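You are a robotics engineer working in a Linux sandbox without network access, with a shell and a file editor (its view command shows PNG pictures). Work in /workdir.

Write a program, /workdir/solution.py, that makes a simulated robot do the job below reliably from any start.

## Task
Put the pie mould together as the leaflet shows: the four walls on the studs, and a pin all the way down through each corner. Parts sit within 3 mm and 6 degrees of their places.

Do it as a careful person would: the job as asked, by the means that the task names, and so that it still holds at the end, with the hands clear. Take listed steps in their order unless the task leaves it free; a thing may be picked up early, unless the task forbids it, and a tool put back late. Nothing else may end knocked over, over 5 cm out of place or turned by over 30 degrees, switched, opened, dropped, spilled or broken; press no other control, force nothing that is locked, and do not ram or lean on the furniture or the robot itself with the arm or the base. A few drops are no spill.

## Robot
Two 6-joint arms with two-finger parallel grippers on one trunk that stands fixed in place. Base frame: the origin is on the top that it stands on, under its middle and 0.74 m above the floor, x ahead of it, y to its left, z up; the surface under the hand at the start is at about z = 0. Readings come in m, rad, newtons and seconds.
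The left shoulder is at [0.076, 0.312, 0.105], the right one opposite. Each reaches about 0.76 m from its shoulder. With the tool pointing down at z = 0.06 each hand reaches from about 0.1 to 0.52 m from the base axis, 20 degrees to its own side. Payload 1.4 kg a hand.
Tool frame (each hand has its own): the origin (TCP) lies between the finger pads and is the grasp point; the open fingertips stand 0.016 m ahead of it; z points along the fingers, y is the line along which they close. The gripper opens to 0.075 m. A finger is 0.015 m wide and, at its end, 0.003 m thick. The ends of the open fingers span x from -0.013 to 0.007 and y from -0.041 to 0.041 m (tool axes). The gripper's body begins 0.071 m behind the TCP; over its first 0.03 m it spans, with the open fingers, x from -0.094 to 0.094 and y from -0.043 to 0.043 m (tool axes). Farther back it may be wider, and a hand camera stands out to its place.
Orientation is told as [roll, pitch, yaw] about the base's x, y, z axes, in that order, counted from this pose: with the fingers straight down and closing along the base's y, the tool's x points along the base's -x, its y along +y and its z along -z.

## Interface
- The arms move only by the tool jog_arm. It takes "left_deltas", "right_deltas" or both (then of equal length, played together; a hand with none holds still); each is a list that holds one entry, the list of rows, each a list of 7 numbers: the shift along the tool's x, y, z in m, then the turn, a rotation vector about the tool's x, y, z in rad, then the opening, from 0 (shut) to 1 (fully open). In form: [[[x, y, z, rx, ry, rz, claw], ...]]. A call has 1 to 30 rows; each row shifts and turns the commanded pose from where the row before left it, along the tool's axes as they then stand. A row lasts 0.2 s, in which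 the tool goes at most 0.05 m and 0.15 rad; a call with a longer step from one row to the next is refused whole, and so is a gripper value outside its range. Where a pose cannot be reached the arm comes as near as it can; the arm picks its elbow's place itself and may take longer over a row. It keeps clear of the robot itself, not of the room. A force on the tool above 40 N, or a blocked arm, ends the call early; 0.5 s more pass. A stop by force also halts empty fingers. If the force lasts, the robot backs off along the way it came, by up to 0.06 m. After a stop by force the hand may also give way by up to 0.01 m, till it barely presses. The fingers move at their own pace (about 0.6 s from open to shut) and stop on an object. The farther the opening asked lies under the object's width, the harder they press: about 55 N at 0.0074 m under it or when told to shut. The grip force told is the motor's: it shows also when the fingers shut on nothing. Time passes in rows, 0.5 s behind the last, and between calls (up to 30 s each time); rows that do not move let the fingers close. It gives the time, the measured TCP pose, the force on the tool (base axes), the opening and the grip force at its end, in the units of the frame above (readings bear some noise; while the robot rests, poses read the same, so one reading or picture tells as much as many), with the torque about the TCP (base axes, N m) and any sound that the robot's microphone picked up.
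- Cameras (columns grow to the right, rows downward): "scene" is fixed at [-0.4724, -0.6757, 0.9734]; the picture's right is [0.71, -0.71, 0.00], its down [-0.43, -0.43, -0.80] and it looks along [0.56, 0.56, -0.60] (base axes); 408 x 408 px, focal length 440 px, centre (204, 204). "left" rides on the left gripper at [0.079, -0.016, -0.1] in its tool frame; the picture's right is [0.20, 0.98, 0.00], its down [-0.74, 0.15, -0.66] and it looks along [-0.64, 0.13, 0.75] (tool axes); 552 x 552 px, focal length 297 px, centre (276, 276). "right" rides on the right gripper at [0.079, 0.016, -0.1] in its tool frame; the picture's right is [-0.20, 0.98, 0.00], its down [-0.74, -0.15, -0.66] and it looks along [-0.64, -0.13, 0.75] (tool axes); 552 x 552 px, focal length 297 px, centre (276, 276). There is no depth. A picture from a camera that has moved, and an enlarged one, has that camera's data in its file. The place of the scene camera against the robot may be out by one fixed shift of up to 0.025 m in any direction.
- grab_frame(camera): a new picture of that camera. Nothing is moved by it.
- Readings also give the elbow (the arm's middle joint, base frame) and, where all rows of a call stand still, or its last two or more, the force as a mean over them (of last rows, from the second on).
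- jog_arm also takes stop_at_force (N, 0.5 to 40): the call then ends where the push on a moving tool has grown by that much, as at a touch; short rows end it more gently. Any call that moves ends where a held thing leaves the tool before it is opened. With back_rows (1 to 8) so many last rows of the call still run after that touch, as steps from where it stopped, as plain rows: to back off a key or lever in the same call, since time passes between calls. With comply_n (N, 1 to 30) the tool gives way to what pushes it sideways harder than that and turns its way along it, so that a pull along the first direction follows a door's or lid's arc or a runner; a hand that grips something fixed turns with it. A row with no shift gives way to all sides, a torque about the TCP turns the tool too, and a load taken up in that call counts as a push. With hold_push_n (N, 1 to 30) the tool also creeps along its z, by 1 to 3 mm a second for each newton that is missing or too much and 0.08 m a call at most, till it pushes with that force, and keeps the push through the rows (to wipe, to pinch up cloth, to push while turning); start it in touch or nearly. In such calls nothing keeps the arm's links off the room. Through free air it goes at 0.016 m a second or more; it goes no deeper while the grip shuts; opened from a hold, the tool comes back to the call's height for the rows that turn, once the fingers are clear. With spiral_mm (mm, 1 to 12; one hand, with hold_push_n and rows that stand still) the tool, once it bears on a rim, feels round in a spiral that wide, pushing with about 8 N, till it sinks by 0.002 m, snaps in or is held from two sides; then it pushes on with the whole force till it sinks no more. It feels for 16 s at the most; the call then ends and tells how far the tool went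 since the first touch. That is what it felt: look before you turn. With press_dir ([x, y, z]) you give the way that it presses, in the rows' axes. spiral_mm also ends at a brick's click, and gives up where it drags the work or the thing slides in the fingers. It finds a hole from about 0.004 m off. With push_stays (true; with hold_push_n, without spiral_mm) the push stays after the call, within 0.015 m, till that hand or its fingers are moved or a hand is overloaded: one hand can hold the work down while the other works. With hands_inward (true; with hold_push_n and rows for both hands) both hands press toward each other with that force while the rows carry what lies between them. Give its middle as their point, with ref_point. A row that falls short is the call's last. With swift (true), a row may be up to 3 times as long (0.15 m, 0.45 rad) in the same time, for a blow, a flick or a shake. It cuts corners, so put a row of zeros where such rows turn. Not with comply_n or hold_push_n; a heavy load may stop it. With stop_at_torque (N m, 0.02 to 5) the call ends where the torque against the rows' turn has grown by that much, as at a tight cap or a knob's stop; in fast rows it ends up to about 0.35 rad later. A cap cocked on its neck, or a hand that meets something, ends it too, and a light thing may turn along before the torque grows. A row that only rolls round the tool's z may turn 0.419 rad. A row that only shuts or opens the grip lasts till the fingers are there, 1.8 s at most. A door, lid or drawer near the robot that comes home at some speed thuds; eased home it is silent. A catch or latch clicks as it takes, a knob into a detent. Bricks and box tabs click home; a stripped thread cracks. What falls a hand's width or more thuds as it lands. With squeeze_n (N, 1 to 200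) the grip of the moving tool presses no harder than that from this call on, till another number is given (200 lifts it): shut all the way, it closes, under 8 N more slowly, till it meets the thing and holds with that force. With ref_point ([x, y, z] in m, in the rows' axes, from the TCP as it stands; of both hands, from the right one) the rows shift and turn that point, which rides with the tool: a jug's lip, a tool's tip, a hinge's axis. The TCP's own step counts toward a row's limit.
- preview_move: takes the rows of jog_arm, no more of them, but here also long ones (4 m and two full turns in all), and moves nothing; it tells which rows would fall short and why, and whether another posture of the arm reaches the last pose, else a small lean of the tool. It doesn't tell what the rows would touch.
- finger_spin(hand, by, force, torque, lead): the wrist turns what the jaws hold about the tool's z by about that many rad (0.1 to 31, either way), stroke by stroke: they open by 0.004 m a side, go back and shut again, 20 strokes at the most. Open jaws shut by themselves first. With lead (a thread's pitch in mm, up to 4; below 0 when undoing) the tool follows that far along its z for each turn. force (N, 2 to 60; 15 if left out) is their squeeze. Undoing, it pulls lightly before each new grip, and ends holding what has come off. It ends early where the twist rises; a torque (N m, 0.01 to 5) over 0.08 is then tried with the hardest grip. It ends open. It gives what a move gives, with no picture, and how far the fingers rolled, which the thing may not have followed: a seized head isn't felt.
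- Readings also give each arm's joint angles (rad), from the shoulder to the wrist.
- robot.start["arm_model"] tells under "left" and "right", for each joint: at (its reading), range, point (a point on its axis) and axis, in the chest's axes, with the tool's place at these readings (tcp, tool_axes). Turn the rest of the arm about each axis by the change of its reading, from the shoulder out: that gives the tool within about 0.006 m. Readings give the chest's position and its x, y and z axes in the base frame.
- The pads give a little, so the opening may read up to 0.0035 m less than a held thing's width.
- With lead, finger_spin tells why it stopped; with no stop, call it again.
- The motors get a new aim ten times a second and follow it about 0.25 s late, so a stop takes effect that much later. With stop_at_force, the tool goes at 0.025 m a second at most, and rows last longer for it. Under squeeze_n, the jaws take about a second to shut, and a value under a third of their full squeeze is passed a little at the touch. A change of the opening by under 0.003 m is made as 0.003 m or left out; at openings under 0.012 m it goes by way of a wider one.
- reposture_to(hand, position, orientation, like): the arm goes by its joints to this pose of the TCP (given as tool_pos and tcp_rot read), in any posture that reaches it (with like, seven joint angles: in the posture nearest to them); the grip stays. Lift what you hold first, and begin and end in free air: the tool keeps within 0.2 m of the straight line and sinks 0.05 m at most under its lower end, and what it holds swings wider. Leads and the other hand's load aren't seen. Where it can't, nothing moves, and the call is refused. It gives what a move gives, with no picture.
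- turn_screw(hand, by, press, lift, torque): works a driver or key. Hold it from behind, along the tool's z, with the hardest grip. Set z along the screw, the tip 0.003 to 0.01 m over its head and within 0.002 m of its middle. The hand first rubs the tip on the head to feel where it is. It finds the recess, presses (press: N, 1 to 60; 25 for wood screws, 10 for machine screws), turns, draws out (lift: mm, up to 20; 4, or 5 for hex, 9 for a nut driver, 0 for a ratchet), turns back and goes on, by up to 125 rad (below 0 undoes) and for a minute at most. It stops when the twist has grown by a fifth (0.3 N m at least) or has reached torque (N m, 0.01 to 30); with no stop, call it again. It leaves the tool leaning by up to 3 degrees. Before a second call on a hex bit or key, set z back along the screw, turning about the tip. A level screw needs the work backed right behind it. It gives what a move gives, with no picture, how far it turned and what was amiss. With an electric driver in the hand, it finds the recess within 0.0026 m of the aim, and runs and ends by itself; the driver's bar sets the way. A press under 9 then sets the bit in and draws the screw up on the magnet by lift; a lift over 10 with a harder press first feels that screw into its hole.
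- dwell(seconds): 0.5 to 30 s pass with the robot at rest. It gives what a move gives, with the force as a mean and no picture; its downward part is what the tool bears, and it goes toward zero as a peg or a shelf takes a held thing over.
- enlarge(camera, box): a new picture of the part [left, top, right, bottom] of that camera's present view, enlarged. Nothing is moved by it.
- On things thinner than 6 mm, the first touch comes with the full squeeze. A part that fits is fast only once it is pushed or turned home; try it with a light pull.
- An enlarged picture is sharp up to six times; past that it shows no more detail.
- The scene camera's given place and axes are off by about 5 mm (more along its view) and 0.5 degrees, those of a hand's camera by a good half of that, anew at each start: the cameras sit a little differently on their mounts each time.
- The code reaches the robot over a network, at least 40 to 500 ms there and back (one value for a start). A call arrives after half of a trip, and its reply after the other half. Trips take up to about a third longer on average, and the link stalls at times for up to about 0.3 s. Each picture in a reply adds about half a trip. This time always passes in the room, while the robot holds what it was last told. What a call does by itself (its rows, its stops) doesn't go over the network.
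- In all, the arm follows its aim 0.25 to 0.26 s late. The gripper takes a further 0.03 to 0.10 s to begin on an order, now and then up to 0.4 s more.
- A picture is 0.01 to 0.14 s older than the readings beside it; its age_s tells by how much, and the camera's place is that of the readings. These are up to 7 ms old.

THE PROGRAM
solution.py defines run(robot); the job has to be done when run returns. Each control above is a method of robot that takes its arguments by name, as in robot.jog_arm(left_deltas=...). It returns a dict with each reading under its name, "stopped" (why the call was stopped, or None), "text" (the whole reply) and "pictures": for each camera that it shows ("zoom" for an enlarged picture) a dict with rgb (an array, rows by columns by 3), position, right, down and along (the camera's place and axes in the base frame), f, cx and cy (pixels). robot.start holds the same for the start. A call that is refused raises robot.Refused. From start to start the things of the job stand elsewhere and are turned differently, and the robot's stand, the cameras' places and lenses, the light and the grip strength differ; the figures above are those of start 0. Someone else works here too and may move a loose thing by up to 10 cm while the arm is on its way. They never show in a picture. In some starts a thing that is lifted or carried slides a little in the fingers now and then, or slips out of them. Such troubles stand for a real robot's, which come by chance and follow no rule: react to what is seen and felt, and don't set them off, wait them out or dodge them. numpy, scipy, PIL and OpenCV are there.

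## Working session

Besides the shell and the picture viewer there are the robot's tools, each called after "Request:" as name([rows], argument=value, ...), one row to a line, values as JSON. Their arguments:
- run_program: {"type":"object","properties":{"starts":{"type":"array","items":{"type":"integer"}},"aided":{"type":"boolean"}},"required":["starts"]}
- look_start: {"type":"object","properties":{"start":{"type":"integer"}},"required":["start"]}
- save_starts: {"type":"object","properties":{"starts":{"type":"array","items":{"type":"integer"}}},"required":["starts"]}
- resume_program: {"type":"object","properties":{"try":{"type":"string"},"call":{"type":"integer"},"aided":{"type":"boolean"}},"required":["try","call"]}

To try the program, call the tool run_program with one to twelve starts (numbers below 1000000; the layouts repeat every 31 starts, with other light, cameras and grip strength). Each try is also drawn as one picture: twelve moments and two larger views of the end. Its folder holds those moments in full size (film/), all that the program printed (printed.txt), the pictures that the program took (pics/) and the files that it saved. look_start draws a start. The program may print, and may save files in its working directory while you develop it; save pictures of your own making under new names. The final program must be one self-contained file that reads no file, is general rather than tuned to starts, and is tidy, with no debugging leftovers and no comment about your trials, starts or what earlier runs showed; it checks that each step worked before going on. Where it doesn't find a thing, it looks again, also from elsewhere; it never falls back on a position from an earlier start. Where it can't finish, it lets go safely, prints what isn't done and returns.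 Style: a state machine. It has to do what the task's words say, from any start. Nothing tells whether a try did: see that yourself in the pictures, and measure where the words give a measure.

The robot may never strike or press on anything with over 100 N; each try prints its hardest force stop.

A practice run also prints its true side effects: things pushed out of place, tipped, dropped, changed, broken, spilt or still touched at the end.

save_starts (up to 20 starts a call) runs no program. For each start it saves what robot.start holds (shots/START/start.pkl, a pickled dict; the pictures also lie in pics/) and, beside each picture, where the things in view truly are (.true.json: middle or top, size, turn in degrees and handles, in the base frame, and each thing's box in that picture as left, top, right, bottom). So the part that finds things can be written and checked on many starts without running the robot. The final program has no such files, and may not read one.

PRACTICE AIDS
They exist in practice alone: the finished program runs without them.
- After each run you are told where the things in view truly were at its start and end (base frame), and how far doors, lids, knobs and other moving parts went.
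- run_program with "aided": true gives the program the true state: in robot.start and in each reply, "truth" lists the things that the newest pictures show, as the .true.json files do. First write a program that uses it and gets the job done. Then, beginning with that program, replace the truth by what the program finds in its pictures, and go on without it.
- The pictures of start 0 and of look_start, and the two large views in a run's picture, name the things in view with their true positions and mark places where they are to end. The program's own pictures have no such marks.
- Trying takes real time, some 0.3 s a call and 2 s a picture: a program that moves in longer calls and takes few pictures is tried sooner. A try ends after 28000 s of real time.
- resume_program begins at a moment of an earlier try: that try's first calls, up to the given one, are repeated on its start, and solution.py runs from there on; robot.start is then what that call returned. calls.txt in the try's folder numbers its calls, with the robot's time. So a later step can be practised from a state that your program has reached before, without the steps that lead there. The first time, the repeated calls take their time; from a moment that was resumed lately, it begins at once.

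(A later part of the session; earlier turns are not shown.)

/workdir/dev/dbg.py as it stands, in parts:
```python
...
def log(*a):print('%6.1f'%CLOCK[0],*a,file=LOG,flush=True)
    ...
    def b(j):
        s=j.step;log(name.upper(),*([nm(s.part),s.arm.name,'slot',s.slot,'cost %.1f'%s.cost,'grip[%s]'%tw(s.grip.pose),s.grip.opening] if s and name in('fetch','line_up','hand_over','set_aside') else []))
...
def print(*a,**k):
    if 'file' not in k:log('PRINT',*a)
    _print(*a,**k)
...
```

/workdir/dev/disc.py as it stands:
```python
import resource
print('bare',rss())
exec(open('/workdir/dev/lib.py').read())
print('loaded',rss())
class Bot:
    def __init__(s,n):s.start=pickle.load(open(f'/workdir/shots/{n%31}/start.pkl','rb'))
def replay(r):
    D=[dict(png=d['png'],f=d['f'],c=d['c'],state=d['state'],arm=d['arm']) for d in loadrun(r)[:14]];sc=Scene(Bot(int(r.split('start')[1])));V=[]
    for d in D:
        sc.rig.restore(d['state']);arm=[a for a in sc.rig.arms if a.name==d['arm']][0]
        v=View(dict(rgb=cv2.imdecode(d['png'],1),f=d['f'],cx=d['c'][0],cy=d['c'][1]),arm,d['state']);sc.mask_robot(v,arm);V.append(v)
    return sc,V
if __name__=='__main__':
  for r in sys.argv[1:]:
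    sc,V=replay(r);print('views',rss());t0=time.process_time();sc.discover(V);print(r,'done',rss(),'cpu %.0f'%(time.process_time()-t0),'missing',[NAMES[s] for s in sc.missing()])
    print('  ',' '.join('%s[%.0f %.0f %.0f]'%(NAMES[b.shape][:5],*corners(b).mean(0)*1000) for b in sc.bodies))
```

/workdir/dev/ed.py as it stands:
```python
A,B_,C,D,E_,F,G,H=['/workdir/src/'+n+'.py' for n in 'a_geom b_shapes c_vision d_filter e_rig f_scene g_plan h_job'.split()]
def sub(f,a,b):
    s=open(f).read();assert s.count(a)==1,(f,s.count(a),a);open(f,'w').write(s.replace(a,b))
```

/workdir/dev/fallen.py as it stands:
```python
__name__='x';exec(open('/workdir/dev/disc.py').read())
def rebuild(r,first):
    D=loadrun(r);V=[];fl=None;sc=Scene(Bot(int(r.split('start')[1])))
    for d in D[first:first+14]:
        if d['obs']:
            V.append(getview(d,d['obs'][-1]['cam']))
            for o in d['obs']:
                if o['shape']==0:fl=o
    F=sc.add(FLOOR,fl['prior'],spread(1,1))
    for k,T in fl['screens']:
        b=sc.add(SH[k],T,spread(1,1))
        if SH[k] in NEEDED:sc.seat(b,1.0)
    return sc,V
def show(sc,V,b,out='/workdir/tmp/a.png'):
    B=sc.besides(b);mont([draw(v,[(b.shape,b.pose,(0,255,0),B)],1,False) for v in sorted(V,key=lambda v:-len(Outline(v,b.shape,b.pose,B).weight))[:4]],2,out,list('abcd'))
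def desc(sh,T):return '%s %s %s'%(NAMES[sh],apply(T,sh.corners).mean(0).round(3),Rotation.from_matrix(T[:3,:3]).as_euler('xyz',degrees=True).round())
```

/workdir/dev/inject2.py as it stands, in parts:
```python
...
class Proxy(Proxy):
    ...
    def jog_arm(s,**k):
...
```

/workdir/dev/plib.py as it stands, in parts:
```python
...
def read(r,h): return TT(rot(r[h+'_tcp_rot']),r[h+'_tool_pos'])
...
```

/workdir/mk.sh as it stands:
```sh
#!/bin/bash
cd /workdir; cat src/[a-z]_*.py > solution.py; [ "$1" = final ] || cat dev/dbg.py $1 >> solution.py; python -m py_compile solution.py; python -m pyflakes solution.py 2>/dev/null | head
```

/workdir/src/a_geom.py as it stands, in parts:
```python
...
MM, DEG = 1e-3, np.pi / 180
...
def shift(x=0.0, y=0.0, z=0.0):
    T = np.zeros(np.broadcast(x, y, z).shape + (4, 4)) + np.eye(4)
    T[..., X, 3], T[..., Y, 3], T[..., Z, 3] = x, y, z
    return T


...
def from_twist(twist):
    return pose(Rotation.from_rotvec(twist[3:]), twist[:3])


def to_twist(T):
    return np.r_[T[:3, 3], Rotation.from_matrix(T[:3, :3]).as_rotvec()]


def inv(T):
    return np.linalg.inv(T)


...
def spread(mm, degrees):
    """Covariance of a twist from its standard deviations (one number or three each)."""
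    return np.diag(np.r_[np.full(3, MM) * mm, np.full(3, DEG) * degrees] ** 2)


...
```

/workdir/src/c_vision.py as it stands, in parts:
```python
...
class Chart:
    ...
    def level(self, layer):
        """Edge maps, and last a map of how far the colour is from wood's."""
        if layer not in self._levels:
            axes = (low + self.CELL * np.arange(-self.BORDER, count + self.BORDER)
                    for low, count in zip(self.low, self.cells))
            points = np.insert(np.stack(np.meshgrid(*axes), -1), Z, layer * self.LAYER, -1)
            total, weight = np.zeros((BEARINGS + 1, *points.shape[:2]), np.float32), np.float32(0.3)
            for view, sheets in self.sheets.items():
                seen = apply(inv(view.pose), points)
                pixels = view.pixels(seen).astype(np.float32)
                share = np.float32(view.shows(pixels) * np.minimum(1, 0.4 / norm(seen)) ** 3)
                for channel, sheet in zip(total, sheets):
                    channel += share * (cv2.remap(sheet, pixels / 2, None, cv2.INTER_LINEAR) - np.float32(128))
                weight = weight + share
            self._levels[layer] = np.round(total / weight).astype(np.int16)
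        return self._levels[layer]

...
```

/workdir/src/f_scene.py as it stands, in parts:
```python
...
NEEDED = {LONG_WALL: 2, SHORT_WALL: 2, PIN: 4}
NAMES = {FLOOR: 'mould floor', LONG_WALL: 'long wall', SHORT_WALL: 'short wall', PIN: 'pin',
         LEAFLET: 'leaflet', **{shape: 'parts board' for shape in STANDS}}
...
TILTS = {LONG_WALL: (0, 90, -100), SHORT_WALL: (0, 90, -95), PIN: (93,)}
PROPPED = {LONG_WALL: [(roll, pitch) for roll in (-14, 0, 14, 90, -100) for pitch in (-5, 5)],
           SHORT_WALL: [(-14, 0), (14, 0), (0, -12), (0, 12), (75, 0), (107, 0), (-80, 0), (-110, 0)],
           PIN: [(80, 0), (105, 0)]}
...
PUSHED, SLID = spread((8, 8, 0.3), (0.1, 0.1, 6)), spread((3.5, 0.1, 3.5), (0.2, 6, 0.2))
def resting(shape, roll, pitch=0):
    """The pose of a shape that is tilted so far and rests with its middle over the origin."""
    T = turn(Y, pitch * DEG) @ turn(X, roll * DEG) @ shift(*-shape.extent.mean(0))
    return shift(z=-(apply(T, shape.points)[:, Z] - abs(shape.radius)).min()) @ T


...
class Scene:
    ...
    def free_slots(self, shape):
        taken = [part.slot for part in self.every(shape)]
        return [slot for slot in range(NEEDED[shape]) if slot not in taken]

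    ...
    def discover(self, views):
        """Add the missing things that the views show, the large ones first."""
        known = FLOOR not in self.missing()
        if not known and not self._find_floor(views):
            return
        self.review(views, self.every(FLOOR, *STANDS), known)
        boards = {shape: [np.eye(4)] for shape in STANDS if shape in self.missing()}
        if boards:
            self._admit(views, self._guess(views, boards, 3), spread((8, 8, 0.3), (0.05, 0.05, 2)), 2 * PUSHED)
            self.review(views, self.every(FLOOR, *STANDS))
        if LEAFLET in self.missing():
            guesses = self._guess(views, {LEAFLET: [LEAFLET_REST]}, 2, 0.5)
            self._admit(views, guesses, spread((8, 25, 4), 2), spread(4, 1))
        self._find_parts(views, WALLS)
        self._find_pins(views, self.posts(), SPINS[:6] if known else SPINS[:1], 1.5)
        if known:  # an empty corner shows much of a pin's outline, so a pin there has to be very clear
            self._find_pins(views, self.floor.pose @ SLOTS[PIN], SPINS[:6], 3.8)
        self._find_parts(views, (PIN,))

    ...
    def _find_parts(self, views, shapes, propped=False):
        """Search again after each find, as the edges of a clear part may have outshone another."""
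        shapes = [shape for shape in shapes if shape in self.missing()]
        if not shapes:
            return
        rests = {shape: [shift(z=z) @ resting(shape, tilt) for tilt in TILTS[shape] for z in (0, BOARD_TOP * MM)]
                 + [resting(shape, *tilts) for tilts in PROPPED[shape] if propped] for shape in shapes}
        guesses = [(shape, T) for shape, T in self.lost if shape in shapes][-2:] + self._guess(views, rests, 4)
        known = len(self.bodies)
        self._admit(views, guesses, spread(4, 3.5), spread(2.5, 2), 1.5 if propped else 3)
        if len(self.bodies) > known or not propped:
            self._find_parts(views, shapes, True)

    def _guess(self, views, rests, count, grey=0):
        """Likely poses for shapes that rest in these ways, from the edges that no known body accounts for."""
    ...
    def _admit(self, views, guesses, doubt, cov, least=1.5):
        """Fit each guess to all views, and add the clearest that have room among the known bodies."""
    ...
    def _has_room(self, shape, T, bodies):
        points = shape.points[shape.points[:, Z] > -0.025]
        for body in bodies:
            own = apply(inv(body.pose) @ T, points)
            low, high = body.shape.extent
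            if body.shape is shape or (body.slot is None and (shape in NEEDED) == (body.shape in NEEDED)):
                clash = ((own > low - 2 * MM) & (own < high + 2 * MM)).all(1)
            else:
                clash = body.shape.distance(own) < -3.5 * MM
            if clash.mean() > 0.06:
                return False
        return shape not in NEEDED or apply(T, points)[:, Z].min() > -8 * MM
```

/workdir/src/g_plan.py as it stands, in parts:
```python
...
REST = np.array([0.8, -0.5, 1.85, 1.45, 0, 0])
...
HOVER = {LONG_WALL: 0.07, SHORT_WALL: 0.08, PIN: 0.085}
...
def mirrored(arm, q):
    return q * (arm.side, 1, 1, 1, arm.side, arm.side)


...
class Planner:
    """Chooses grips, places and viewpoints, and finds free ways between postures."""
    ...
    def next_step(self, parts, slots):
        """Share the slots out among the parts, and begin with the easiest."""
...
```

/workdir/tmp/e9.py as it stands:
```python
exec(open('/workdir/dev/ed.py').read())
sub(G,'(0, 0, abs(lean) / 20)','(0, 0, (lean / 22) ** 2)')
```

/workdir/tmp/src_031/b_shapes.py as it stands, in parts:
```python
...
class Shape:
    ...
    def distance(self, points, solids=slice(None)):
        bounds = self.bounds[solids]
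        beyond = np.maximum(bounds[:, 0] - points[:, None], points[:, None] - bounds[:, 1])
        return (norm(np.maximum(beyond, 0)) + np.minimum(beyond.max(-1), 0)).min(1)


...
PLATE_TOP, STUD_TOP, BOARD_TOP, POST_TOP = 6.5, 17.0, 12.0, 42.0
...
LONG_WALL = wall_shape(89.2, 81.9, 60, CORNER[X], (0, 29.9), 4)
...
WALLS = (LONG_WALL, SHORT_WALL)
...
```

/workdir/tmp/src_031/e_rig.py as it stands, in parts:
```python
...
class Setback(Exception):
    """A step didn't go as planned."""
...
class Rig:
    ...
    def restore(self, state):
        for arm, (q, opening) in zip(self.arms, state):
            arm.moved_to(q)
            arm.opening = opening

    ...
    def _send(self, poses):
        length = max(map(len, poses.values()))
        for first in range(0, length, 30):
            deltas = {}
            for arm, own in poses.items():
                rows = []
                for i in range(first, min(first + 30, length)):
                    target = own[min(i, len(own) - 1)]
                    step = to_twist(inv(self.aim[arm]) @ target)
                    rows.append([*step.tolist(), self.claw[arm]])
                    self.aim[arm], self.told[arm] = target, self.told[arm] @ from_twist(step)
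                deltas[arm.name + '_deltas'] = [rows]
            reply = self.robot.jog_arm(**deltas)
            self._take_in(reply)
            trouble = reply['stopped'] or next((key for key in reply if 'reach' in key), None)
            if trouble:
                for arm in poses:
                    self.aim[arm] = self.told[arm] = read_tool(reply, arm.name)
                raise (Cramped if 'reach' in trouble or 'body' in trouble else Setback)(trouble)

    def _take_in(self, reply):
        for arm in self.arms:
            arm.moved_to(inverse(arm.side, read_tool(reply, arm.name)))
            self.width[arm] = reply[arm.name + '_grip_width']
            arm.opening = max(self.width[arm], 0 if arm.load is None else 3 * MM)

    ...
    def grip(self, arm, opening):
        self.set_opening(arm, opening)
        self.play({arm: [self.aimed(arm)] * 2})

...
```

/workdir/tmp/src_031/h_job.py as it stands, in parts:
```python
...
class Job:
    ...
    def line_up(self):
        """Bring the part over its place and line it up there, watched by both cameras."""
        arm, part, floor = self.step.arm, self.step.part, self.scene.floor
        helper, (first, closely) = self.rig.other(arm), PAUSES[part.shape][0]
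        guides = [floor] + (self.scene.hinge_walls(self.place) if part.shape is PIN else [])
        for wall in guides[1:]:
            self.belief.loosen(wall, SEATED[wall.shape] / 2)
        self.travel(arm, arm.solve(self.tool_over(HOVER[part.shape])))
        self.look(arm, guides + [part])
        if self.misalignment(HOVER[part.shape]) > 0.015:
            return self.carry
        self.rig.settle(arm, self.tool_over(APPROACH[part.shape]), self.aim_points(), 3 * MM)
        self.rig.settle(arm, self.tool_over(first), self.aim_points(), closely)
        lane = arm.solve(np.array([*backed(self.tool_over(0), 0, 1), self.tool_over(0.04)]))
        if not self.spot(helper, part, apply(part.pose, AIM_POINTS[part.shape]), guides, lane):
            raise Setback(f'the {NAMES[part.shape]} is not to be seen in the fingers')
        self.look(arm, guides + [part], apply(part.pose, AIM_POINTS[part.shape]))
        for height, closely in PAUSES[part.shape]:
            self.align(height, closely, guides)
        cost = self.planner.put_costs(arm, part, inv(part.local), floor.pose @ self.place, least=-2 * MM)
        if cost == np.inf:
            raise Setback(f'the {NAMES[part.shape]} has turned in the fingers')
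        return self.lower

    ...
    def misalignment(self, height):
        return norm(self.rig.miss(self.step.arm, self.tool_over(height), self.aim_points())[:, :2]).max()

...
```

```bash
cd /workdir; cp -r src tmp/src_032; python - <<'E'
exec(open('/workdir/dev/ed.py').read())
sub(F,"""            if body.shape is shape or (body.slot is None and (shape in NEEDED) == (body.shape in NEEDED)):
                clash = ((own > low - 2 * MM) & (own < high + 2 * MM)).all(1)
            else:
                clash = body.shape.distance(own) < -3.5 * MM
            if clash.mean() > 0.06:
                return False
""","""            overlap = ((own > low - 2 * MM) & (own < high + 2 * MM)).all(1).mean()
            peers = body.slot is None and (shape in NEEDED) == (body.shape in NEEDED)
            if overlap > (0.06 if peers else 0.3 if body.shape is shape else 1):
                return False
            if (body.shape.distance(own) < -3.5 * MM).mean() > 0.06:
                return False
""")
sub(F,"""PROPPED = {LONG_WALL: [(roll, pitch) for roll in (-14, 0, 14, 90, -100) for pitch in (-5, 5)],
""","""PROPPED = {LONG_WALL: [*product((-14, 0, 14, 90, -100), (-5, 5)), *product((95, -105), (-22, 22))],
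""")
sub(F,"""            self._admit(views, self._guess(views, boards, 3), spread((8, 8, 0.3), (0.05, 0.05, 2)), 2 * PUSHED)
""","""            guesses = self._guess(views, boards, 3)
            self._admit(views, guesses, spread((8, 8, 0.3), (0.05, 0.05, 2)), 2 * PUSHED)
""")
sub(F,"""        rests = {shape: [shift(z=z) @ resting(shape, tilt) for tilt in TILTS[shape] for z in (0, BOARD_TOP * MM)]
                 + [resting(shape, *tilts) for tilts in PROPPED[shape] if propped] for shape in shapes}
        guesses = [(shape, T) for shape, T in self.lost if shape in shapes][-2:] + self._guess(views, rests, 4)
        known = len(self.bodies)
""","""        levels, known = shift(z=np.array([0, BOARD_TOP * MM])), len(self.bodies)
        rests = {shape: [level @ resting(shape, tilt) for tilt in TILTS[shape] for level in levels]
                 + [resting(shape, *tilts) for tilts in PROPPED[shape] if propped] for shape in shapes}
        guesses = [(shape, T) for shape, T in self.lost if shape in shapes][-2:]
        guesses += self._guess(views, rests, 4)
""")
sub(C,"""                    channel += share * (cv2.remap(sheet, pixels / 2, None, cv2.INTER_LINEAR) - np.float32(128))
""","""                    laid = cv2.remap(sheet, pixels / 2, None, cv2.INTER_LINEAR)
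                    channel += share * (laid - np.float32(128))
""")
sub(E_,"""            deltas = {}
            for arm, own in poses.items():
                rows = []
                for i in range(first, min(first + 30, length)):
                    target = own[min(i, len(own) - 1)]
                    step = to_twist(inv(self.aim[arm]) @ target)
                    rows.append([*step.tolist(), self.claw[arm]])
                    self.aim[arm], self.told[arm] = target, self.told[arm] @ from_twist(step)
                deltas[arm.name + '_deltas'] = [rows]
            reply = self.robot.jog_arm(**deltas)
            self._take_in(reply)
""","""            deltas, aim, told = {}, dict(self.aim), dict(self.told)
            for arm, own in poses.items():
                rows = []
                for i in range(first, min(first + 30, length)):
                    target = own[min(i, len(own) - 1)]
                    step = to_twist(inv(aim[arm]) @ target)
                    rows.append([*step.tolist(), self.claw[arm]])
                    aim[arm], told[arm] = target, told[arm] @ from_twist(step)
                deltas[arm.name + '_deltas'] = [rows]
            reply = self.robot.jog_arm(**deltas)
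            self.aim, self.told = aim, told
            self._take_in(reply)
""")
E
awk 'length>110' src/*.py; cat dev/inject2.py; cat > tmp/t3.py <<'E'
exec(open('/workdir/dev/fallen.py').read())
for r,first in (('032_start176',50),('032_start176',65),('032_start182',53),('032_start182',68)):
    sc,V=rebuild(r,first);n=len(sc.bodies);t0=time.time();sc._find_parts(V,WALLS);print(r,first,round(time.time()-t0),[desc(b.shape,b.pose) for b in sc.bodies[n:]],flush=True)
    if len(sc.bodies)>n:
        P=Planner(sc);sc.rig.restore([(mirrored(a,REST),0) for a in sc.rig.arms]);st=P.next_step([sc.bodies[-1]],sc.free_slots(LONG_WALL));print('   step',st and (st.cost,st.arm.name,st.grip.grounded,st.grip.opening,P.daring))
E
python tmp/t3.py
```

```text
# ---- development: drop long walls on purpose while they are carried, and stop once both sit
class Proxy(Proxy):
    def __init__(s,r):
        super().__init__(r);s.rng=np.random.default_rng(int(abs(r.start['pictures']['left']['position'][0])*1e6)+int(r.start['pictures']['left']['rgb'].sum()))
        s.left=2
    def jog_arm(s,**k):
        send=Proxy.__mro__[1].__getattr__(s,'jog_arm')
        for arm in JOB.rig.arms:
            n=arm.name+'_deltas'
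            if arm.load and n in k and s.left and arm.load.shape is LONG_WALL:
                st=[f.name for f in traceback.extract_stack()];rows=k[n][0]
                if 'travel' in st and len(rows)>4 and s.rng.random()<.8:
                    s.left-=1;cut=max(1,int(len(rows)*s.rng.uniform(.1,1)))
                    r=send(**{n:[rows[:cut]+[[0]*6+[.2 if JOB.step.grip.width<.02 else 1]]*3+[[0]*7]*4]});r=dict(r);r['stopped']='INJECTED: the held thing left the tool';return r
        return send(**k)
_ch=Job.choose
def choose(j):
    if j.scene.bodies and FLOOR not in j.scene.missing() and j.scene.due() is not LONG_WALL:print('long walls done');return None
    if j.searches>=1 and CLOCK[0]>1100:print('out of time');return None
    return _ch(j)
Job.choose=choose
MOST_SETBACKS=8
bare (11, 11)
loaded (96, 96)
032_start176 50 65 ['long wall [0.352 0.029 0.051] [ 99. -25.  64.]']
   step (np.float64(13.008252630088455), 'right', False, 0.024, 0)
032_start176 65 56 ['long wall [0.352 0.029 0.051] [ 99. -24.  64.]']
   step (np.float64(13.008540822651828), 'right', False, 0.024, 0)
032_start182 53 24 ['long wall [0.415 0.025 0.004] [-105.   -1.   -7.]']
   step (np.float64(15.130347051285643), 'left', True, 0.075, 0)
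032_start182 68 22 ['long wall [0.416 0.028 0.014] [ 96.   0. 173.]']
   step (np.float64(16.72883860548487), 'left', True, 0.075, 0)
```

```bash
cd /workdir; python - <<'E'
import glob,re
for f in sorted(glob.glob('/workdir/runs/0[23]*/log.txt')):
    L=[l.split()[1] for l in open(f) if re.match(r'\s*[\d.]+ [A-Z_]{4,}',l)]
    n=sum(a==b=='LINE_UP' for a,b in zip(L,L[1:]))
    if n:print(f,n,L.count('LINE_UP'))
E
ls runs | tail -30
```

```text
/workdir/runs/032_start181/log.txt 107 109
029_start95
029_start96
029_start97
029_start98
030_start100
030_start101
030_start95
030_start99
031_start164
031_start165
031_start166
031_start167
031_start169
031_start170
031_start171
031_start172
031_start174
031_start175
032_start166
032_start171
032_start174
032_start176
032_start177
032_start178
032_start179
032_start180
032_start181
032_start182
032_start183
032_start184
```

```bash
cd /workdir; python - <<'E'
exec(open('/workdir/dev/ed.py').read())
sub(H,"""        if self.misalignment(HOVER[part.shape]) > 0.015:
            return self.carry
""","""        if self.misalignment(HOVER[part.shape]) > 0.015:
            raise Setback(f'the {NAMES[part.shape]} or the mould has moved')
""")
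E
./mk.sh; cat dev/mrand.sh; (timeout 500 dev/mrand.sh A 2 3 >/dev/null 2>&1 &  timeout 500 dev/mrand.sh B 7 30 >/dev/null 2>&1; wait); cat tmp/mockA/out.txt tmp/mockB/out.txt
```

```text
#!/bin/bash
cd /workdir; d=tmp/mock$1; shift; mkdir -p $d; OMP_NUM_THREADS=1 OPENBLAS_NUM_THREADS=1 MOCKDIR=/workdir/$d nice -n 19 python -u dev/m1.py "$@" > $d/out.txt 2>&1
The pie mould is put together.
2 sim 449 cpu 138 pics 100
The pie mould is put together.
3 sim 400 cpu 62 pics 94
The pie mould is put together.
7 sim 371 cpu 60 pics 91
The pie mould is put together.
30 sim 415 cpu 75 pics 95
```

Request:
run_program(starts=[185,186,187,188,189,190,191,192,193,194,197,199])

```text
start 185: the program ran to its end; ended at 2582 s after 1042 calls; force stops 0; side effects: none; picture: runs/033_start185/film.png
truly, at the start (base frame, m): mould floor middle [0.209, -0.063, 0.009], turned -21.0 degrees; long mould wall middle [0.372, 0.27, 0.043], turned -94.0 degrees; short mould wall middle [0.445, 0.232, 0.043], turned 91.0 degrees; long mould wall middle [0.488, -0.182, 0.004], turned 122.0 degrees; short mould wall middle [0.426, -0.406, 0.043], turned 95.0 degrees; mould pin middle [0.254, -0.372, 0.051], turned -91.0 degrees; mould pin middle [0.213, -0.421, 0.051], turned -91.0 degrees; pale mould parts board middle [0.322, 0.274, 0.021], turned -94.0 degrees; dark mould parts board middle [0.295, -0.339, 0.021], turned -91.0 degrees; mould leaflet middle [0.65, 0.281, 0.133], turned -81.0 degrees
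truly, at the end (base frame, m): mould floor middle [0.209, -0.064, 0.009], turned -21.0 degrees; long mould wall middle [0.225, -0.022, 0.037], turned 160.0 degrees; short mould wall middle [0.422, -0.024, 0.01], turned -29.0 degrees; mould pin middle [0.468, -0.031, 0.007], turned 151.0 degrees; long mould wall middle [0.396, 0.104, 0.017], turned -15.0 degrees; mould pin middle [0.132, 0.01, 0.053], turned 148.0 degrees; mould pin middle [0.402, 0.028, 0.007], turned 151.0 degrees; dark mould parts board middle [0.295, -0.339, 0.021], turned -91.0 degrees; pale mould parts board middle [0.322, 0.274, 0.021], turned -94.0 degrees
Setback in line_up: the short wall does not line up.
Setback in line_up: the mould floor is not where it should be.
Setback in lower: the short wall does not go down.
Setback in lower: the short wall does not go down.
Setback in lower: the short wall does not go down.
Setback in lower: the short wall does not go down.
Setback in lower: the short wall does not go down.
Setback in lower: the mould floor is not where it should be.
Setback in line_up: the mould floor is not where it should be.
Setback in turn_ring: the right hand does not get down.
Setback in inspect: the long wall does not sit in its place.
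Setback in line_up: the left hand does not get down.
Setback in line_up: the left hand does not get down.
Setback in line_up: the left hand does not get down.
Setback in line_up: the left hand does not get down.
Setback in line_up: the left hand does not get down.
Setback in line_up: the left hand does not get down.
Setback in line_up: the left hand does not get down.
Setback in line_up: the left hand does not get down.
Setback in line_up: the left hand does not get down.
Setback in line_up: the left hand does not get down.
Setback in line_up: the left hand does not get down.
Setback in set_aside: the long wall does not go down.
Setback in line_up: the left hand does not get down.
Setback in fetch: the long wall is not where it was.
Not in place: 1 of 2 long walls

start 186: the program ran to its end; ended at 636 s after 328 calls; force stops 0; side effects: none; picture: runs/033_start186/film.png
truly, at the start (base frame, m): mould floor middle [0.341, 0.041, 0.009], turned 22.0 degrees; long mould wall middle [0.326, 0.567, 0.004], turned 174.0 degrees; short mould wall middle [0.206, 0.209, 0.031], turned -106.0 degrees; mould pin middle [0.27, 0.411, 0.051], turned -90.0 degrees; mould pin middle [0.23, 0.461, 0.051], turned -90.0 degrees; long mould wall middle [0.456, -0.311, 0.043], turned -98.0 degrees; short mould wall middle [0.303, -0.285, 0.043], turned 92.0 degrees; mould pin middle [0.384, -0.296, 0.051], turned -85.0 degrees; mould pin middle [0.349, -0.35, 0.051], turned -85.0 degrees; dark mould parts board middle [0.421, -0.259, 0.021], turned -85.0 degrees; pale mould parts board middle [0.31, 0.375, 0.021], turned -90.0 degrees; mould leaflet middle [0.663, 0.376, 0.133], turned -95.0 degrees; gift box leaflet middle [0.034, 0.4, -0.179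], turned -90.0 degrees
truly, at the end (base frame, m): mould floor middle [0.341, 0.041, 0.009], turned 22.0 degrees; long mould wall middle [0.357, -0.001, 0.037], turned 22.0 degrees; short mould wall middle [0.435, 0.078, 0.037], turned 111.0 degrees; mould pin middle [0.449, 0.037, 0.053], turned -159.0 degrees; mould pin middle [0.417, 0.118, 0.053], turned -159.0 degrees; long mould wall middle [0.325, 0.083, 0.037], turned -158.0 degrees; short mould wall middle [0.248, 0.004, 0.037], turned -68.0 degrees; mould pin middle [0.233, 0.045, 0.053], turned 21.0 degrees; mould pin middle [0.264, -0.036, 0.053], turned 22.0 degrees; pale mould parts board middle [0.31, 0.375, 0.021], turned -90.0 degrees; dark mould parts board middle [0.421, -0.259, 0.021], turned -85.0 degrees
The pie mould is put together.

start 187: the program ran to its end; ended at 680 s after 286 calls; force stops 0; side effects: none; picture: runs/033_start187/film.png
truly, at the start (base frame, m): mould floor middle [0.264, 0.038, 0.009], turned -135.0 degrees; long mould wall middle [0.376, 0.323, 0.043], turned -89.0 degrees; short mould wall middle [0.441, 0.303, 0.043], turned 60.0 degrees; long mould wall middle [0.449, -0.221, 0.043], turned 176.0 degrees; short mould wall middle [0.457, -0.371, 0.043], turned 36.0 degrees; mould pin middle [0.289, -0.312, 0.051], turned -107.0 degrees; mould pin middle [0.237, -0.349, 0.051], turned -107.0 degrees; dark mould parts board middle [0.337, -0.291, 0.021], turned -106.0 degrees; pale mould parts board middle [0.326, 0.322, 0.021], turned -89.0 degrees; mould leaflet middle [0.646, 0.298, 0.133], turned -94.0 degrees; press leaflet middle [0.135, -0.369, -0.179], turned 180.0 degrees
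truly, at the end (base frame, m): mould floor middle [0.264, 0.038, 0.009], turned -135.0 degrees; long mould wall middle [0.295, 0.007, 0.037], turned 45.0 degrees; short mould wall middle [0.334, 0.109, 0.037], turned 135.0 degrees; mould pin middle [0.303, 0.137, 0.053], turned -134.0 degrees; mould pin middle [0.364, 0.078, 0.053], turned -135.0 degrees; long mould wall middle [0.232, 0.07, 0.037], turned -135.0 degrees; short mould wall middle [0.192, -0.033, 0.037], turned -45.0 degrees; mould pin middle [0.163, -0.001, 0.053], turned -135.0 degrees; mould pin middle [0.224, -0.062, 0.053], turned -136.0 degrees; dark mould parts board middle [0.337, -0.29, 0.021], turned -107.0 degrees; pale mould parts board middle [0.326, 0.322, 0.021], turned -89.0 degrees; press leaflet middle [0.135, -0.369, -0.179], turned 180.0 degrees
The pie mould is put together.

start 188: the program ran to its end; ended at 636 s after 326 calls; force stops 0; side effects: none; picture: runs/033_start188/film.png
truly, at the start (base frame, m): mould floor middle [0.323, 0.038, 0.009], turned 163.0 degrees; long mould wall middle [0.398, 0.336, 0.043], turned -90.0 degrees; short mould wall middle [0.428, 0.173, 0.031], turned 176.0 degrees; long mould wall middle [0.218, -0.255, 0.043], turned 98.0 degrees; short mould wall middle [0.402, -0.09, 0.007], turned -156.0 degrees; dark mould parts board middle [0.316, -0.298, 0.021], turned -75.0 degrees; pale mould parts board middle [0.31, 0.325, 0.021], turned -90.0 degrees; mould leaflet middle [0.609, 0.341, 0.133], turned -92.0 degrees; press leaflet middle [0.135, -0.369, -0.179], turned 180.0 degrees
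truly, at the end (base frame, m): mould floor middle [0.323, 0.038, 0.009], turned 163.0 degrees; long mould wall middle [0.336, 0.081, 0.037], turned 163.0 degrees; short mould wall middle [0.418, 0.008, 0.037], turned 73.0 degrees; mould pin middle [0.24, 0.108, 0.053], turned 163.0 degrees; mould pin middle [0.216, 0.025, 0.053], turned 163.0 degrees; long mould wall middle [0.31, -0.005, 0.037], turned -17.0 degrees; short mould wall middle [0.227, 0.067, 0.037], turned -106.0 degrees; mould pin middle [0.43, 0.05, 0.053], turned -16.0 degrees; mould pin middle [0.404, -0.033, 0.053], turned -18.0 degrees; pale mould parts board middle [0.31, 0.325, 0.021], turned -90.0 degrees; dark mould parts board middle [0.316, -0.298, 0.021], turned -75.0 degrees; press leaflet middle [0.135, -0.369, -0.179], turned 180.0 degrees
truly, parts that move: blue gift box right front ear turns from 90 (shut) to 0 (open) degrees: -0 at the start, -0 to -0 on the way, -0 at the end
The pie mould is put together.

start 189: the program ran to its end; ended at 734 s after 345 calls; force stops 0; side effects: none; picture: runs/033_start189/film.png
truly, at the start (base frame, m): mould floor middle [0.398, -0.053, 0.009], turned 4.0 degrees; long mould wall middle [0.426, 0.281, 0.043], turned 72.0 degrees; short mould wall middle [0.304, 0.16, 0.043], turned -118.0 degrees; long mould wall middle [0.419, -0.332, 0.043], turned -75.0 degrees; short mould wall middle [0.456, -0.205, 0.043], turned 103.0 degrees; mould pin middle [0.34, -0.387, 0.051], turned -75.0 degrees; mould pin middle [0.314, -0.446, 0.051], turned -75.0 degrees; dark mould parts board middle [0.37, -0.344, 0.021], turned -75.0 degrees; pale mould parts board middle [0.316, 0.277, 0.021], turned -92.0 degrees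; mould leaflet middle [0.6, 0.318, 0.133], turned -86.0 degrees
truly, at the end (base frame, m): mould floor middle [0.398, -0.053, 0.009], turned 4.0 degrees; long mould wall middle [0.401, -0.098, 0.037], turned 4.0 degrees; short mould wall middle [0.298, -0.061, 0.037], turned -84.0 degrees; mould pin middle [0.294, -0.018, 0.053], turned -175.0 degrees; mould pin middle [0.303, -0.104, 0.053], turned -174.0 degrees; long mould wall middle [0.393, -0.009, 0.037], turned -176.0 degrees; short mould wall middle [0.497, -0.046, 0.037], turned 94.0 degrees; mould pin middle [0.5, -0.089, 0.053], turned 4.0 degrees; mould pin middle [0.492, -0.003, 0.053], turned 5.0 degrees; pale mould parts board middle [0.316, 0.277, 0.021], turned -92.0 degrees; dark mould parts board middle [0.37, -0.344, 0.021], turned -75.0 degrees; mould leaflet middle [0.6, 0.318, 0.133], turned -86.0 degrees
The pie mould is put together.

start 190: the program ran to its end; ended at 621 s after 315 calls; force stops 0; side effects: none; picture: runs/033_start190/film.png
truly, at the start (base frame, m): mould floor middle [0.23, -0.025, 0.009], turned 132.0 degrees; long mould wall middle [0.34, 0.276, 0.043], turned -90.0 degrees; short mould wall middle [0.423, 0.081, 0.031], turned -79.0 degrees; mould pin middle [0.25, 0.312, 0.051], turned -90.0 degrees; mould pin middle [0.209, 0.362, 0.051], turned -90.0 degrees; long mould wall middle [0.45, -0.265, 0.043], turned 159.0 degrees; short mould wall middle [0.18, -0.459, 0.01], turned 108.0 degrees; mould pin middle [0.332, -0.392, 0.051], turned -90.0 degrees; dark mould parts board middle [0.372, -0.358, 0.021], turned -90.0 degrees; pale mould parts board middle [0.29, 0.275, 0.021], turned -90.0 degrees; mould leaflet middle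 [0.591, 0.279, 0.133], turned -89.0 degrees; blue gift box right back ear middle [0.44, 0.308, -0.31], turned to 0.0 degrees (shut 90.0, open 0.0); blue gift box right wall top middle [0.395, 0.395, -0.31], turned to 0.0 degrees (shut 90.0, open 0.0); blue gift box right outer wall middle [0.43, 0.395, -0.31], turned to -0.0 degrees (shut 90.0, open 0.0); blue gift box right inner wall middle [0.361, 0.395, -0.31], turned to 0.0 degrees (shut 90.0, open 0.0); quince paste pack middle [0.23, 0.33, -0.291], turned 174.0 degrees
truly, at the end (base frame, m): mould floor middle [0.23, -0.025, 0.009], turned 132.0 degrees; long mould wall middle [0.262, 0.004, 0.037], turned 131.0 degrees; short mould wall middle [0.162, 0.05, 0.037], turned -139.0 degrees; mould pin middle [0.326, -0.071, 0.053], turned 131.0 degrees; mould pin middle [0.261, -0.129, 0.053], turned 132.0 degrees; long mould wall middle [0.195, -0.055, 0.037], turned -49.0 degrees; short mould wall middle [0.295, -0.101, 0.037], turned 42.0 degrees; mould pin middle [0.195, 0.077, 0.053], turned 131.0 degrees; mould pin middle [0.131, 0.021, 0.053], turned 132.0 degrees; pale mould parts board middle [0.29, 0.276, 0.021], turned -90.0 degrees; dark mould parts board middle [0.372, -0.358, 0.021], turned -90.0 degrees; press leaflet middle [0.135, -0.419, -0.179], turned 180.0 degrees
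truly, parts that move: blue gift box right back ear turns from 90 (shut) to 0 (open) degrees: 0 at the start, 0 to 0 on the way, 0 at the end; blue gift box right wall top turns from 90 (shut) to 0 (open) degrees: 0 at the start, 0 to 0 on the way, 0 at the end; blue gift box right outer wall turns from 90 (shut) to 0 (open) degrees: -0 at the start, -0 to -0 on the way, -0 at the end; blue gift box right inner wall turns from 90 (shut) to 0 (open) degrees: 0 at the start, 0 to 0 on the way, 0 at the end; blue gift box back wall turns from 90 (shut) to 0 (open) degrees: -0 at the start, -0 to -0 on the way, -0 at the end
The pie mould is put together.

start 191: the program ran to its end; ended at 1104 s after 461 calls; force stops 0; side effects: none; picture: runs/033_start191/film.png
truly, at the start (base frame, m): mould floor middle [0.31, 0.041, 0.009], turned 47.0 degrees; long mould wall middle [0.362, 0.327, 0.043], turned -91.0 degrees; short mould wall middle [0.217, 0.24, 0.043], turned -170.0 degrees; mould pin middle [0.272, 0.365, 0.051], turned -91.0 degrees; mould pin middle [0.233, 0.416, 0.051], turned -91.0 degrees; long mould wall middle [0.502, -0.319, 0.017], turned -116.0 degrees; short mould wall middle [0.195, -0.162, 0.043], turned -34.0 degrees; pale mould parts board middle [0.312, 0.328, 0.021], turned -91.0 degrees; dark mould parts board middle [0.318, -0.27, 0.021], turned -94.0 degrees; mould leaflet middle [0.597, 0.347, 0.133], turned -93.0 degrees; press leaflet middle [0.135, -0.369, -0.179], turned 180.0 degrees
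truly, at the end (base frame, m): mould floor middle [0.31, 0.041, 0.009], turned 47.0 degrees; long mould wall middle [0.278, 0.072, 0.037], turned -133.0 degrees; short mould wall middle [0.379, 0.114, 0.037], turned 137.0 degrees; mould pin middle [0.346, 0.142, 0.053], turned -134.0 degrees; mould pin middle [0.211, -0.001, 0.053], turned 47.0 degrees; long mould wall middle [0.343, 0.011, 0.037], turned 47.0 degrees; short mould wall middle [0.242, -0.032, 0.037], turned -43.0 degrees; mould pin middle [0.275, -0.06, 0.053], turned -133.0 degrees; mould pin middle [0.409, 0.084, 0.053], turned 47.0 degrees; pale mould parts board middle [0.312, 0.328, 0.021], turned -91.0 degrees; dark mould parts board middle [0.318, -0.27, 0.021], turned -94.0 degrees; mould leaflet middle [0.597, 0.347, 0.133], turned -93.0 degrees; press leaflet middle [0.135, -0.369, -0.179], turned 180.0 degrees
truly, parts that move: blue gift box right front ear turns from 90 (shut) to 0 (open) degrees: -0 at the start, -0 to -0 on the way, -0 at the end
Setback in hand_over: stopped in row 6 (right hand): the held thing left the tool; the commanded pose is now the measured one.
Setback in recover: the long wall is not where it was.
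Setback in fetch: the long wall is not where it was.
Setback in hand_over: stopped in row 7 (right hand): the held thing left the tool; the commanded pose is now the measured one.
Setback in recover: the long wall is not where it was.
Setback in fetch: stopped in row 6 (right hand): the held thing left the tool; the commanded pose is now the measured one.
Setback in recover: the short wall is not where it was.
The pie mould is put together.

start 192: the program ran to its end; ended at 557 s after 292 calls; force stops 0; side effects: none; picture: runs/033_start192/film.png
truly, at the start (base frame, m): mould floor middle [0.323, 0.16, 0.009], turned -1.0 degrees; long mould wall middle [0.287, 0.649, 0.04], turned 89.0 degrees; short mould wall middle [0.233, 0.429, 0.043], turned 137.0 degrees; mould pin middle [0.284, 0.511, 0.051], turned -92.0 degrees; mould pin middle [0.246, 0.563, 0.051], turned -92.0 degrees; long mould wall middle [0.247, -0.204, 0.043], turned 97.0 degrees; short mould wall middle [0.369, -0.193, 0.043], turned -3.0 degrees; pale mould parts board middle [0.322, 0.474, 0.021], turned -92.0 degrees; dark mould parts board middle [0.242, -0.123, 0.021], turned -90.0 degrees; mould leaflet middle [0.61, 0.482, 0.133], turned -89.0 degrees; press leaflet middle [0.135, -0.219, -0.179], turned 180.0 degrees
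truly, at the end (base frame, m): mould floor middle [0.323, 0.16, 0.009], turned -1.0 degrees; long mould wall middle [0.322, 0.115, 0.037], turned -1.0 degrees; short mould wall middle [0.423, 0.157, 0.037], turned 88.0 degrees; mould pin middle [0.226, 0.205, 0.053], turned 179.0 degrees; mould pin middle [0.224, 0.119, 0.053], turned 178.0 degrees; long mould wall middle [0.324, 0.204, 0.037], turned 179.0 degrees; short mould wall middle [0.223, 0.161, 0.037], turned -91.0 degrees; mould pin middle [0.423, 0.201, 0.053], turned 0.0 degrees; mould pin middle [0.421, 0.115, 0.053], turned -1.0 degrees; pale mould parts board middle [0.322, 0.474, 0.021], turned -92.0 degrees; dark mould parts board middle [0.242, -0.123, 0.021], turned -90.0 degrees
The pie mould is put together.

start 193: the program ran to its end; ended at 681 s after 370 calls; force stops 0; side effects: none; picture: runs/033_start193/film.png
truly, at the start (base frame, m): mould floor middle [0.313, 0.062, 0.009], turned -139.0 degrees; long mould wall middle [0.294, 0.495, 0.043], turned 102.0 degrees; short mould wall middle [0.266, 0.247, 0.043], turned 148.0 degrees; mould pin middle [0.256, 0.402, 0.051], turned -82.0 degrees; mould pin middle [0.209, 0.446, 0.051], turned -82.0 degrees; long mould wall middle [0.376, -0.207, 0.043], turned 85.0 degrees; short mould wall middle [0.247, -0.242, 0.043], turned 10.0 degrees; mould pin middle [0.337, -0.246, 0.051], turned -94.0 degrees; dark mould parts board middle [0.379, -0.214, 0.021], turned -94.0 degrees; pale mould parts board middle [0.3, 0.372, 0.021], turned -82.0 degrees; mould leaflet middle [0.605, 0.424, 0.133], turned -90.0 degrees
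truly, at the end (base frame, m): mould floor middle [0.313, 0.062, 0.009], turned -139.0 degrees; long mould wall middle [0.285, 0.095, 0.037], turned -139.0 degrees; short mould wall middle [0.389, 0.126, 0.037], turned 130.0 degrees; mould pin middle [0.36, 0.158, 0.053], turned -140.0 degrees; mould pin middle [0.415, 0.093, 0.053], turned -139.0 degrees; long mould wall middle [0.342, 0.028, 0.037], turned 41.0 degrees; short mould wall middle [0.237, -0.004, 0.037], turned -49.0 degrees; mould pin middle [0.21, 0.03, 0.053], turned -139.0 degrees; mould pin middle [0.266, -0.035, 0.053], turned -139.0 degrees; pale mould parts board middle [0.3, 0.372, 0.021], turned -82.0 degrees; dark mould parts board middle [0.379, -0.214, 0.021], turned -94.0 degrees; mould leaflet middle [0.605, 0.424, 0.133], turned -90.0 degrees
Setback in fetch: stopped in row 8 (right hand): the held thing left the tool; the commanded pose is now the measured one.
Setback in recover: the short wall is not where it was.
Setback in lower: the short wall does not sit on the studs.
The pie mould is put together.

start 194: the program ran to its end; ended at 569 s after 302 calls; force stops 0; side effects: none; picture: runs/033_start194/film.png
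truly, at the start (base frame, m): mould floor middle [0.256, 0.079, 0.009], turned 112.0 degrees; long mould wall middle [0.357, 0.447, 0.043], turned -107.0 degrees; short mould wall middle [0.4, 0.166, 0.031], turned 80.0 degrees; mould pin middle [0.278, 0.405, 0.051], turned -88.0 degrees; mould pin middle [0.236, 0.453, 0.051], turned -88.0 degrees; long mould wall middle [0.372, -0.337, 0.043], turned -164.0 degrees; short mould wall middle [0.207, -0.119, 0.043], turned -79.0 degrees; mould pin middle [0.296, -0.249, 0.051], turned -95.0 degrees; mould pin middle [0.252, -0.295, 0.051], turned -95.0 degrees; dark mould parts board middle [0.339, -0.218, 0.021], turned -95.0 degrees; pale mould parts board middle [0.319, 0.37, 0.021], turned -88.0 degrees; mould leaflet middle [0.631, 0.403, 0.133], turned -84.0 degrees
truly, at the end (base frame, m): mould floor middle [0.256, 0.079, 0.009], turned 112.0 degrees; long mould wall middle [0.297, 0.096, 0.037], turned 112.0 degrees; short mould wall middle [0.218, 0.172, 0.037], turned -159.0 degrees; mould pin middle [0.258, 0.187, 0.053], turned 111.0 degrees; mould pin middle [0.331, 0.004, 0.053], turned 112.0 degrees; long mould wall middle [0.214, 0.063, 0.037], turned -68.0 degrees; short mould wall middle [0.292, -0.013, 0.037], turned 22.0 degrees; mould pin middle [0.178, 0.155, 0.053], turned -68.0 degrees; mould pin middle [0.252, -0.028, 0.053], turned -68.0 degrees; pale mould parts board middle [0.319, 0.37, 0.021], turned -88.0 degrees; dark mould parts board middle [0.339, -0.218, 0.021], turned -95.0 degrees
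The pie mould is put together.

start 197: the program ran to its end; ended at 642 s after 307 calls; force stops 0; side effects: none; picture: runs/033_start197/film.png
truly, at the start (base frame, m): mould floor middle [0.344, -0.045, 0.009], turned 160.0 degrees; long mould wall middle [0.417, 0.329, 0.043], turned 90.0 degrees; short mould wall middle [0.243, 0.253, 0.043], turned -172.0 degrees; long mould wall middle [0.361, -0.367, 0.043], turned -113.0 degrees; short mould wall middle [0.252, -0.24, 0.043], turned -17.0 degrees; mould pin middle [0.265, -0.363, 0.051], turned -113.0 degrees; mould pin middle [0.208, -0.393, 0.051], turned -113.0 degrees; pale mould parts board middle [0.308, 0.265, 0.021], turned -92.0 degrees; dark mould parts board middle [0.315, -0.347, 0.021], turned -113.0 degrees; mould leaflet middle [0.626, 0.266, 0.133], turned -85.0 degrees
truly, at the end (base frame, m): mould floor middle [0.344, -0.045, 0.009], turned 160.0 degrees; long mould wall middle [0.328, -0.087, 0.037], turned -20.0 degrees; short mould wall middle [0.25, -0.011, 0.037], turned -111.0 degrees; mould pin middle [0.268, 0.028, 0.053], turned 160.0 degrees; mould pin middle [0.236, -0.052, 0.053], turned 160.0 degrees; long mould wall middle [0.36, -0.004, 0.037], turned 160.0 degrees; short mould wall middle [0.438, -0.08, 0.037], turned 69.0 degrees; mould pin middle [0.453, -0.039, 0.053], turned 160.0 degrees; mould pin middle [0.421, -0.119, 0.053], turned -21.0 degrees; dark mould parts board middle [0.315, -0.348, 0.021], turned -113.0 degrees; pale mould parts board middle [0.308, 0.265, 0.021], turned -92.0 degrees; press leaflet middle [0.135, -0.419, -0.179], turned 180.0 degrees
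The pie mould is put together.

start 199: the program ran to its end; ended at 705 s after 341 calls; force stops 0; side effects: none; picture: runs/033_start199/film.png
truly, at the start (base frame, m): mould floor middle [0.33, -0.034, 0.009], turned -145.0 degrees; long mould wall middle [0.449, 0.295, 0.043], turned 97.0 degrees; short mould wall middle [0.219, 0.192, 0.043], turned 31.0 degrees; long mould wall middle [0.415, -0.313, 0.043], turned -86.0 degrees; short mould wall middle [0.466, -0.302, 0.043], turned 116.0 degrees; mould pin middle [0.327, -0.353, 0.051], turned -86.0 degrees; dark mould parts board middle [0.364, -0.317, 0.021], turned -86.0 degrees; pale mould parts board middle [0.31, 0.275, 0.021], turned -90.0 degrees; mould leaflet middle [0.642, 0.282, 0.133], turned -101.0 degrees
truly, at the end (base frame, m): mould floor middle [0.33, -0.034, 0.009], turned -145.0 degrees; long mould wall middle [0.305, 0.002, 0.037], turned -145.0 degrees; short mould wall middle [0.412, 0.023, 0.037], turned 125.0 degrees; mould pin middle [0.386, 0.058, 0.053], turned -145.0 degrees; mould pin middle [0.225, -0.055, 0.053], turned 34.0 degrees; long mould wall middle [0.355, -0.071, 0.037], turned 35.0 degrees; short mould wall middle [0.248, -0.091, 0.037], turned -55.0 degrees; mould pin middle [0.273, -0.126, 0.053], turned 35.0 degrees; mould pin middle [0.436, -0.013, 0.053], turned 34.0 degrees; pale mould parts board middle [0.31, 0.275, 0.021], turned -90.0 degrees; dark mould parts board middle [0.364, -0.317, 0.021], turned -86.0 degrees
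The pie mould is put together.
```

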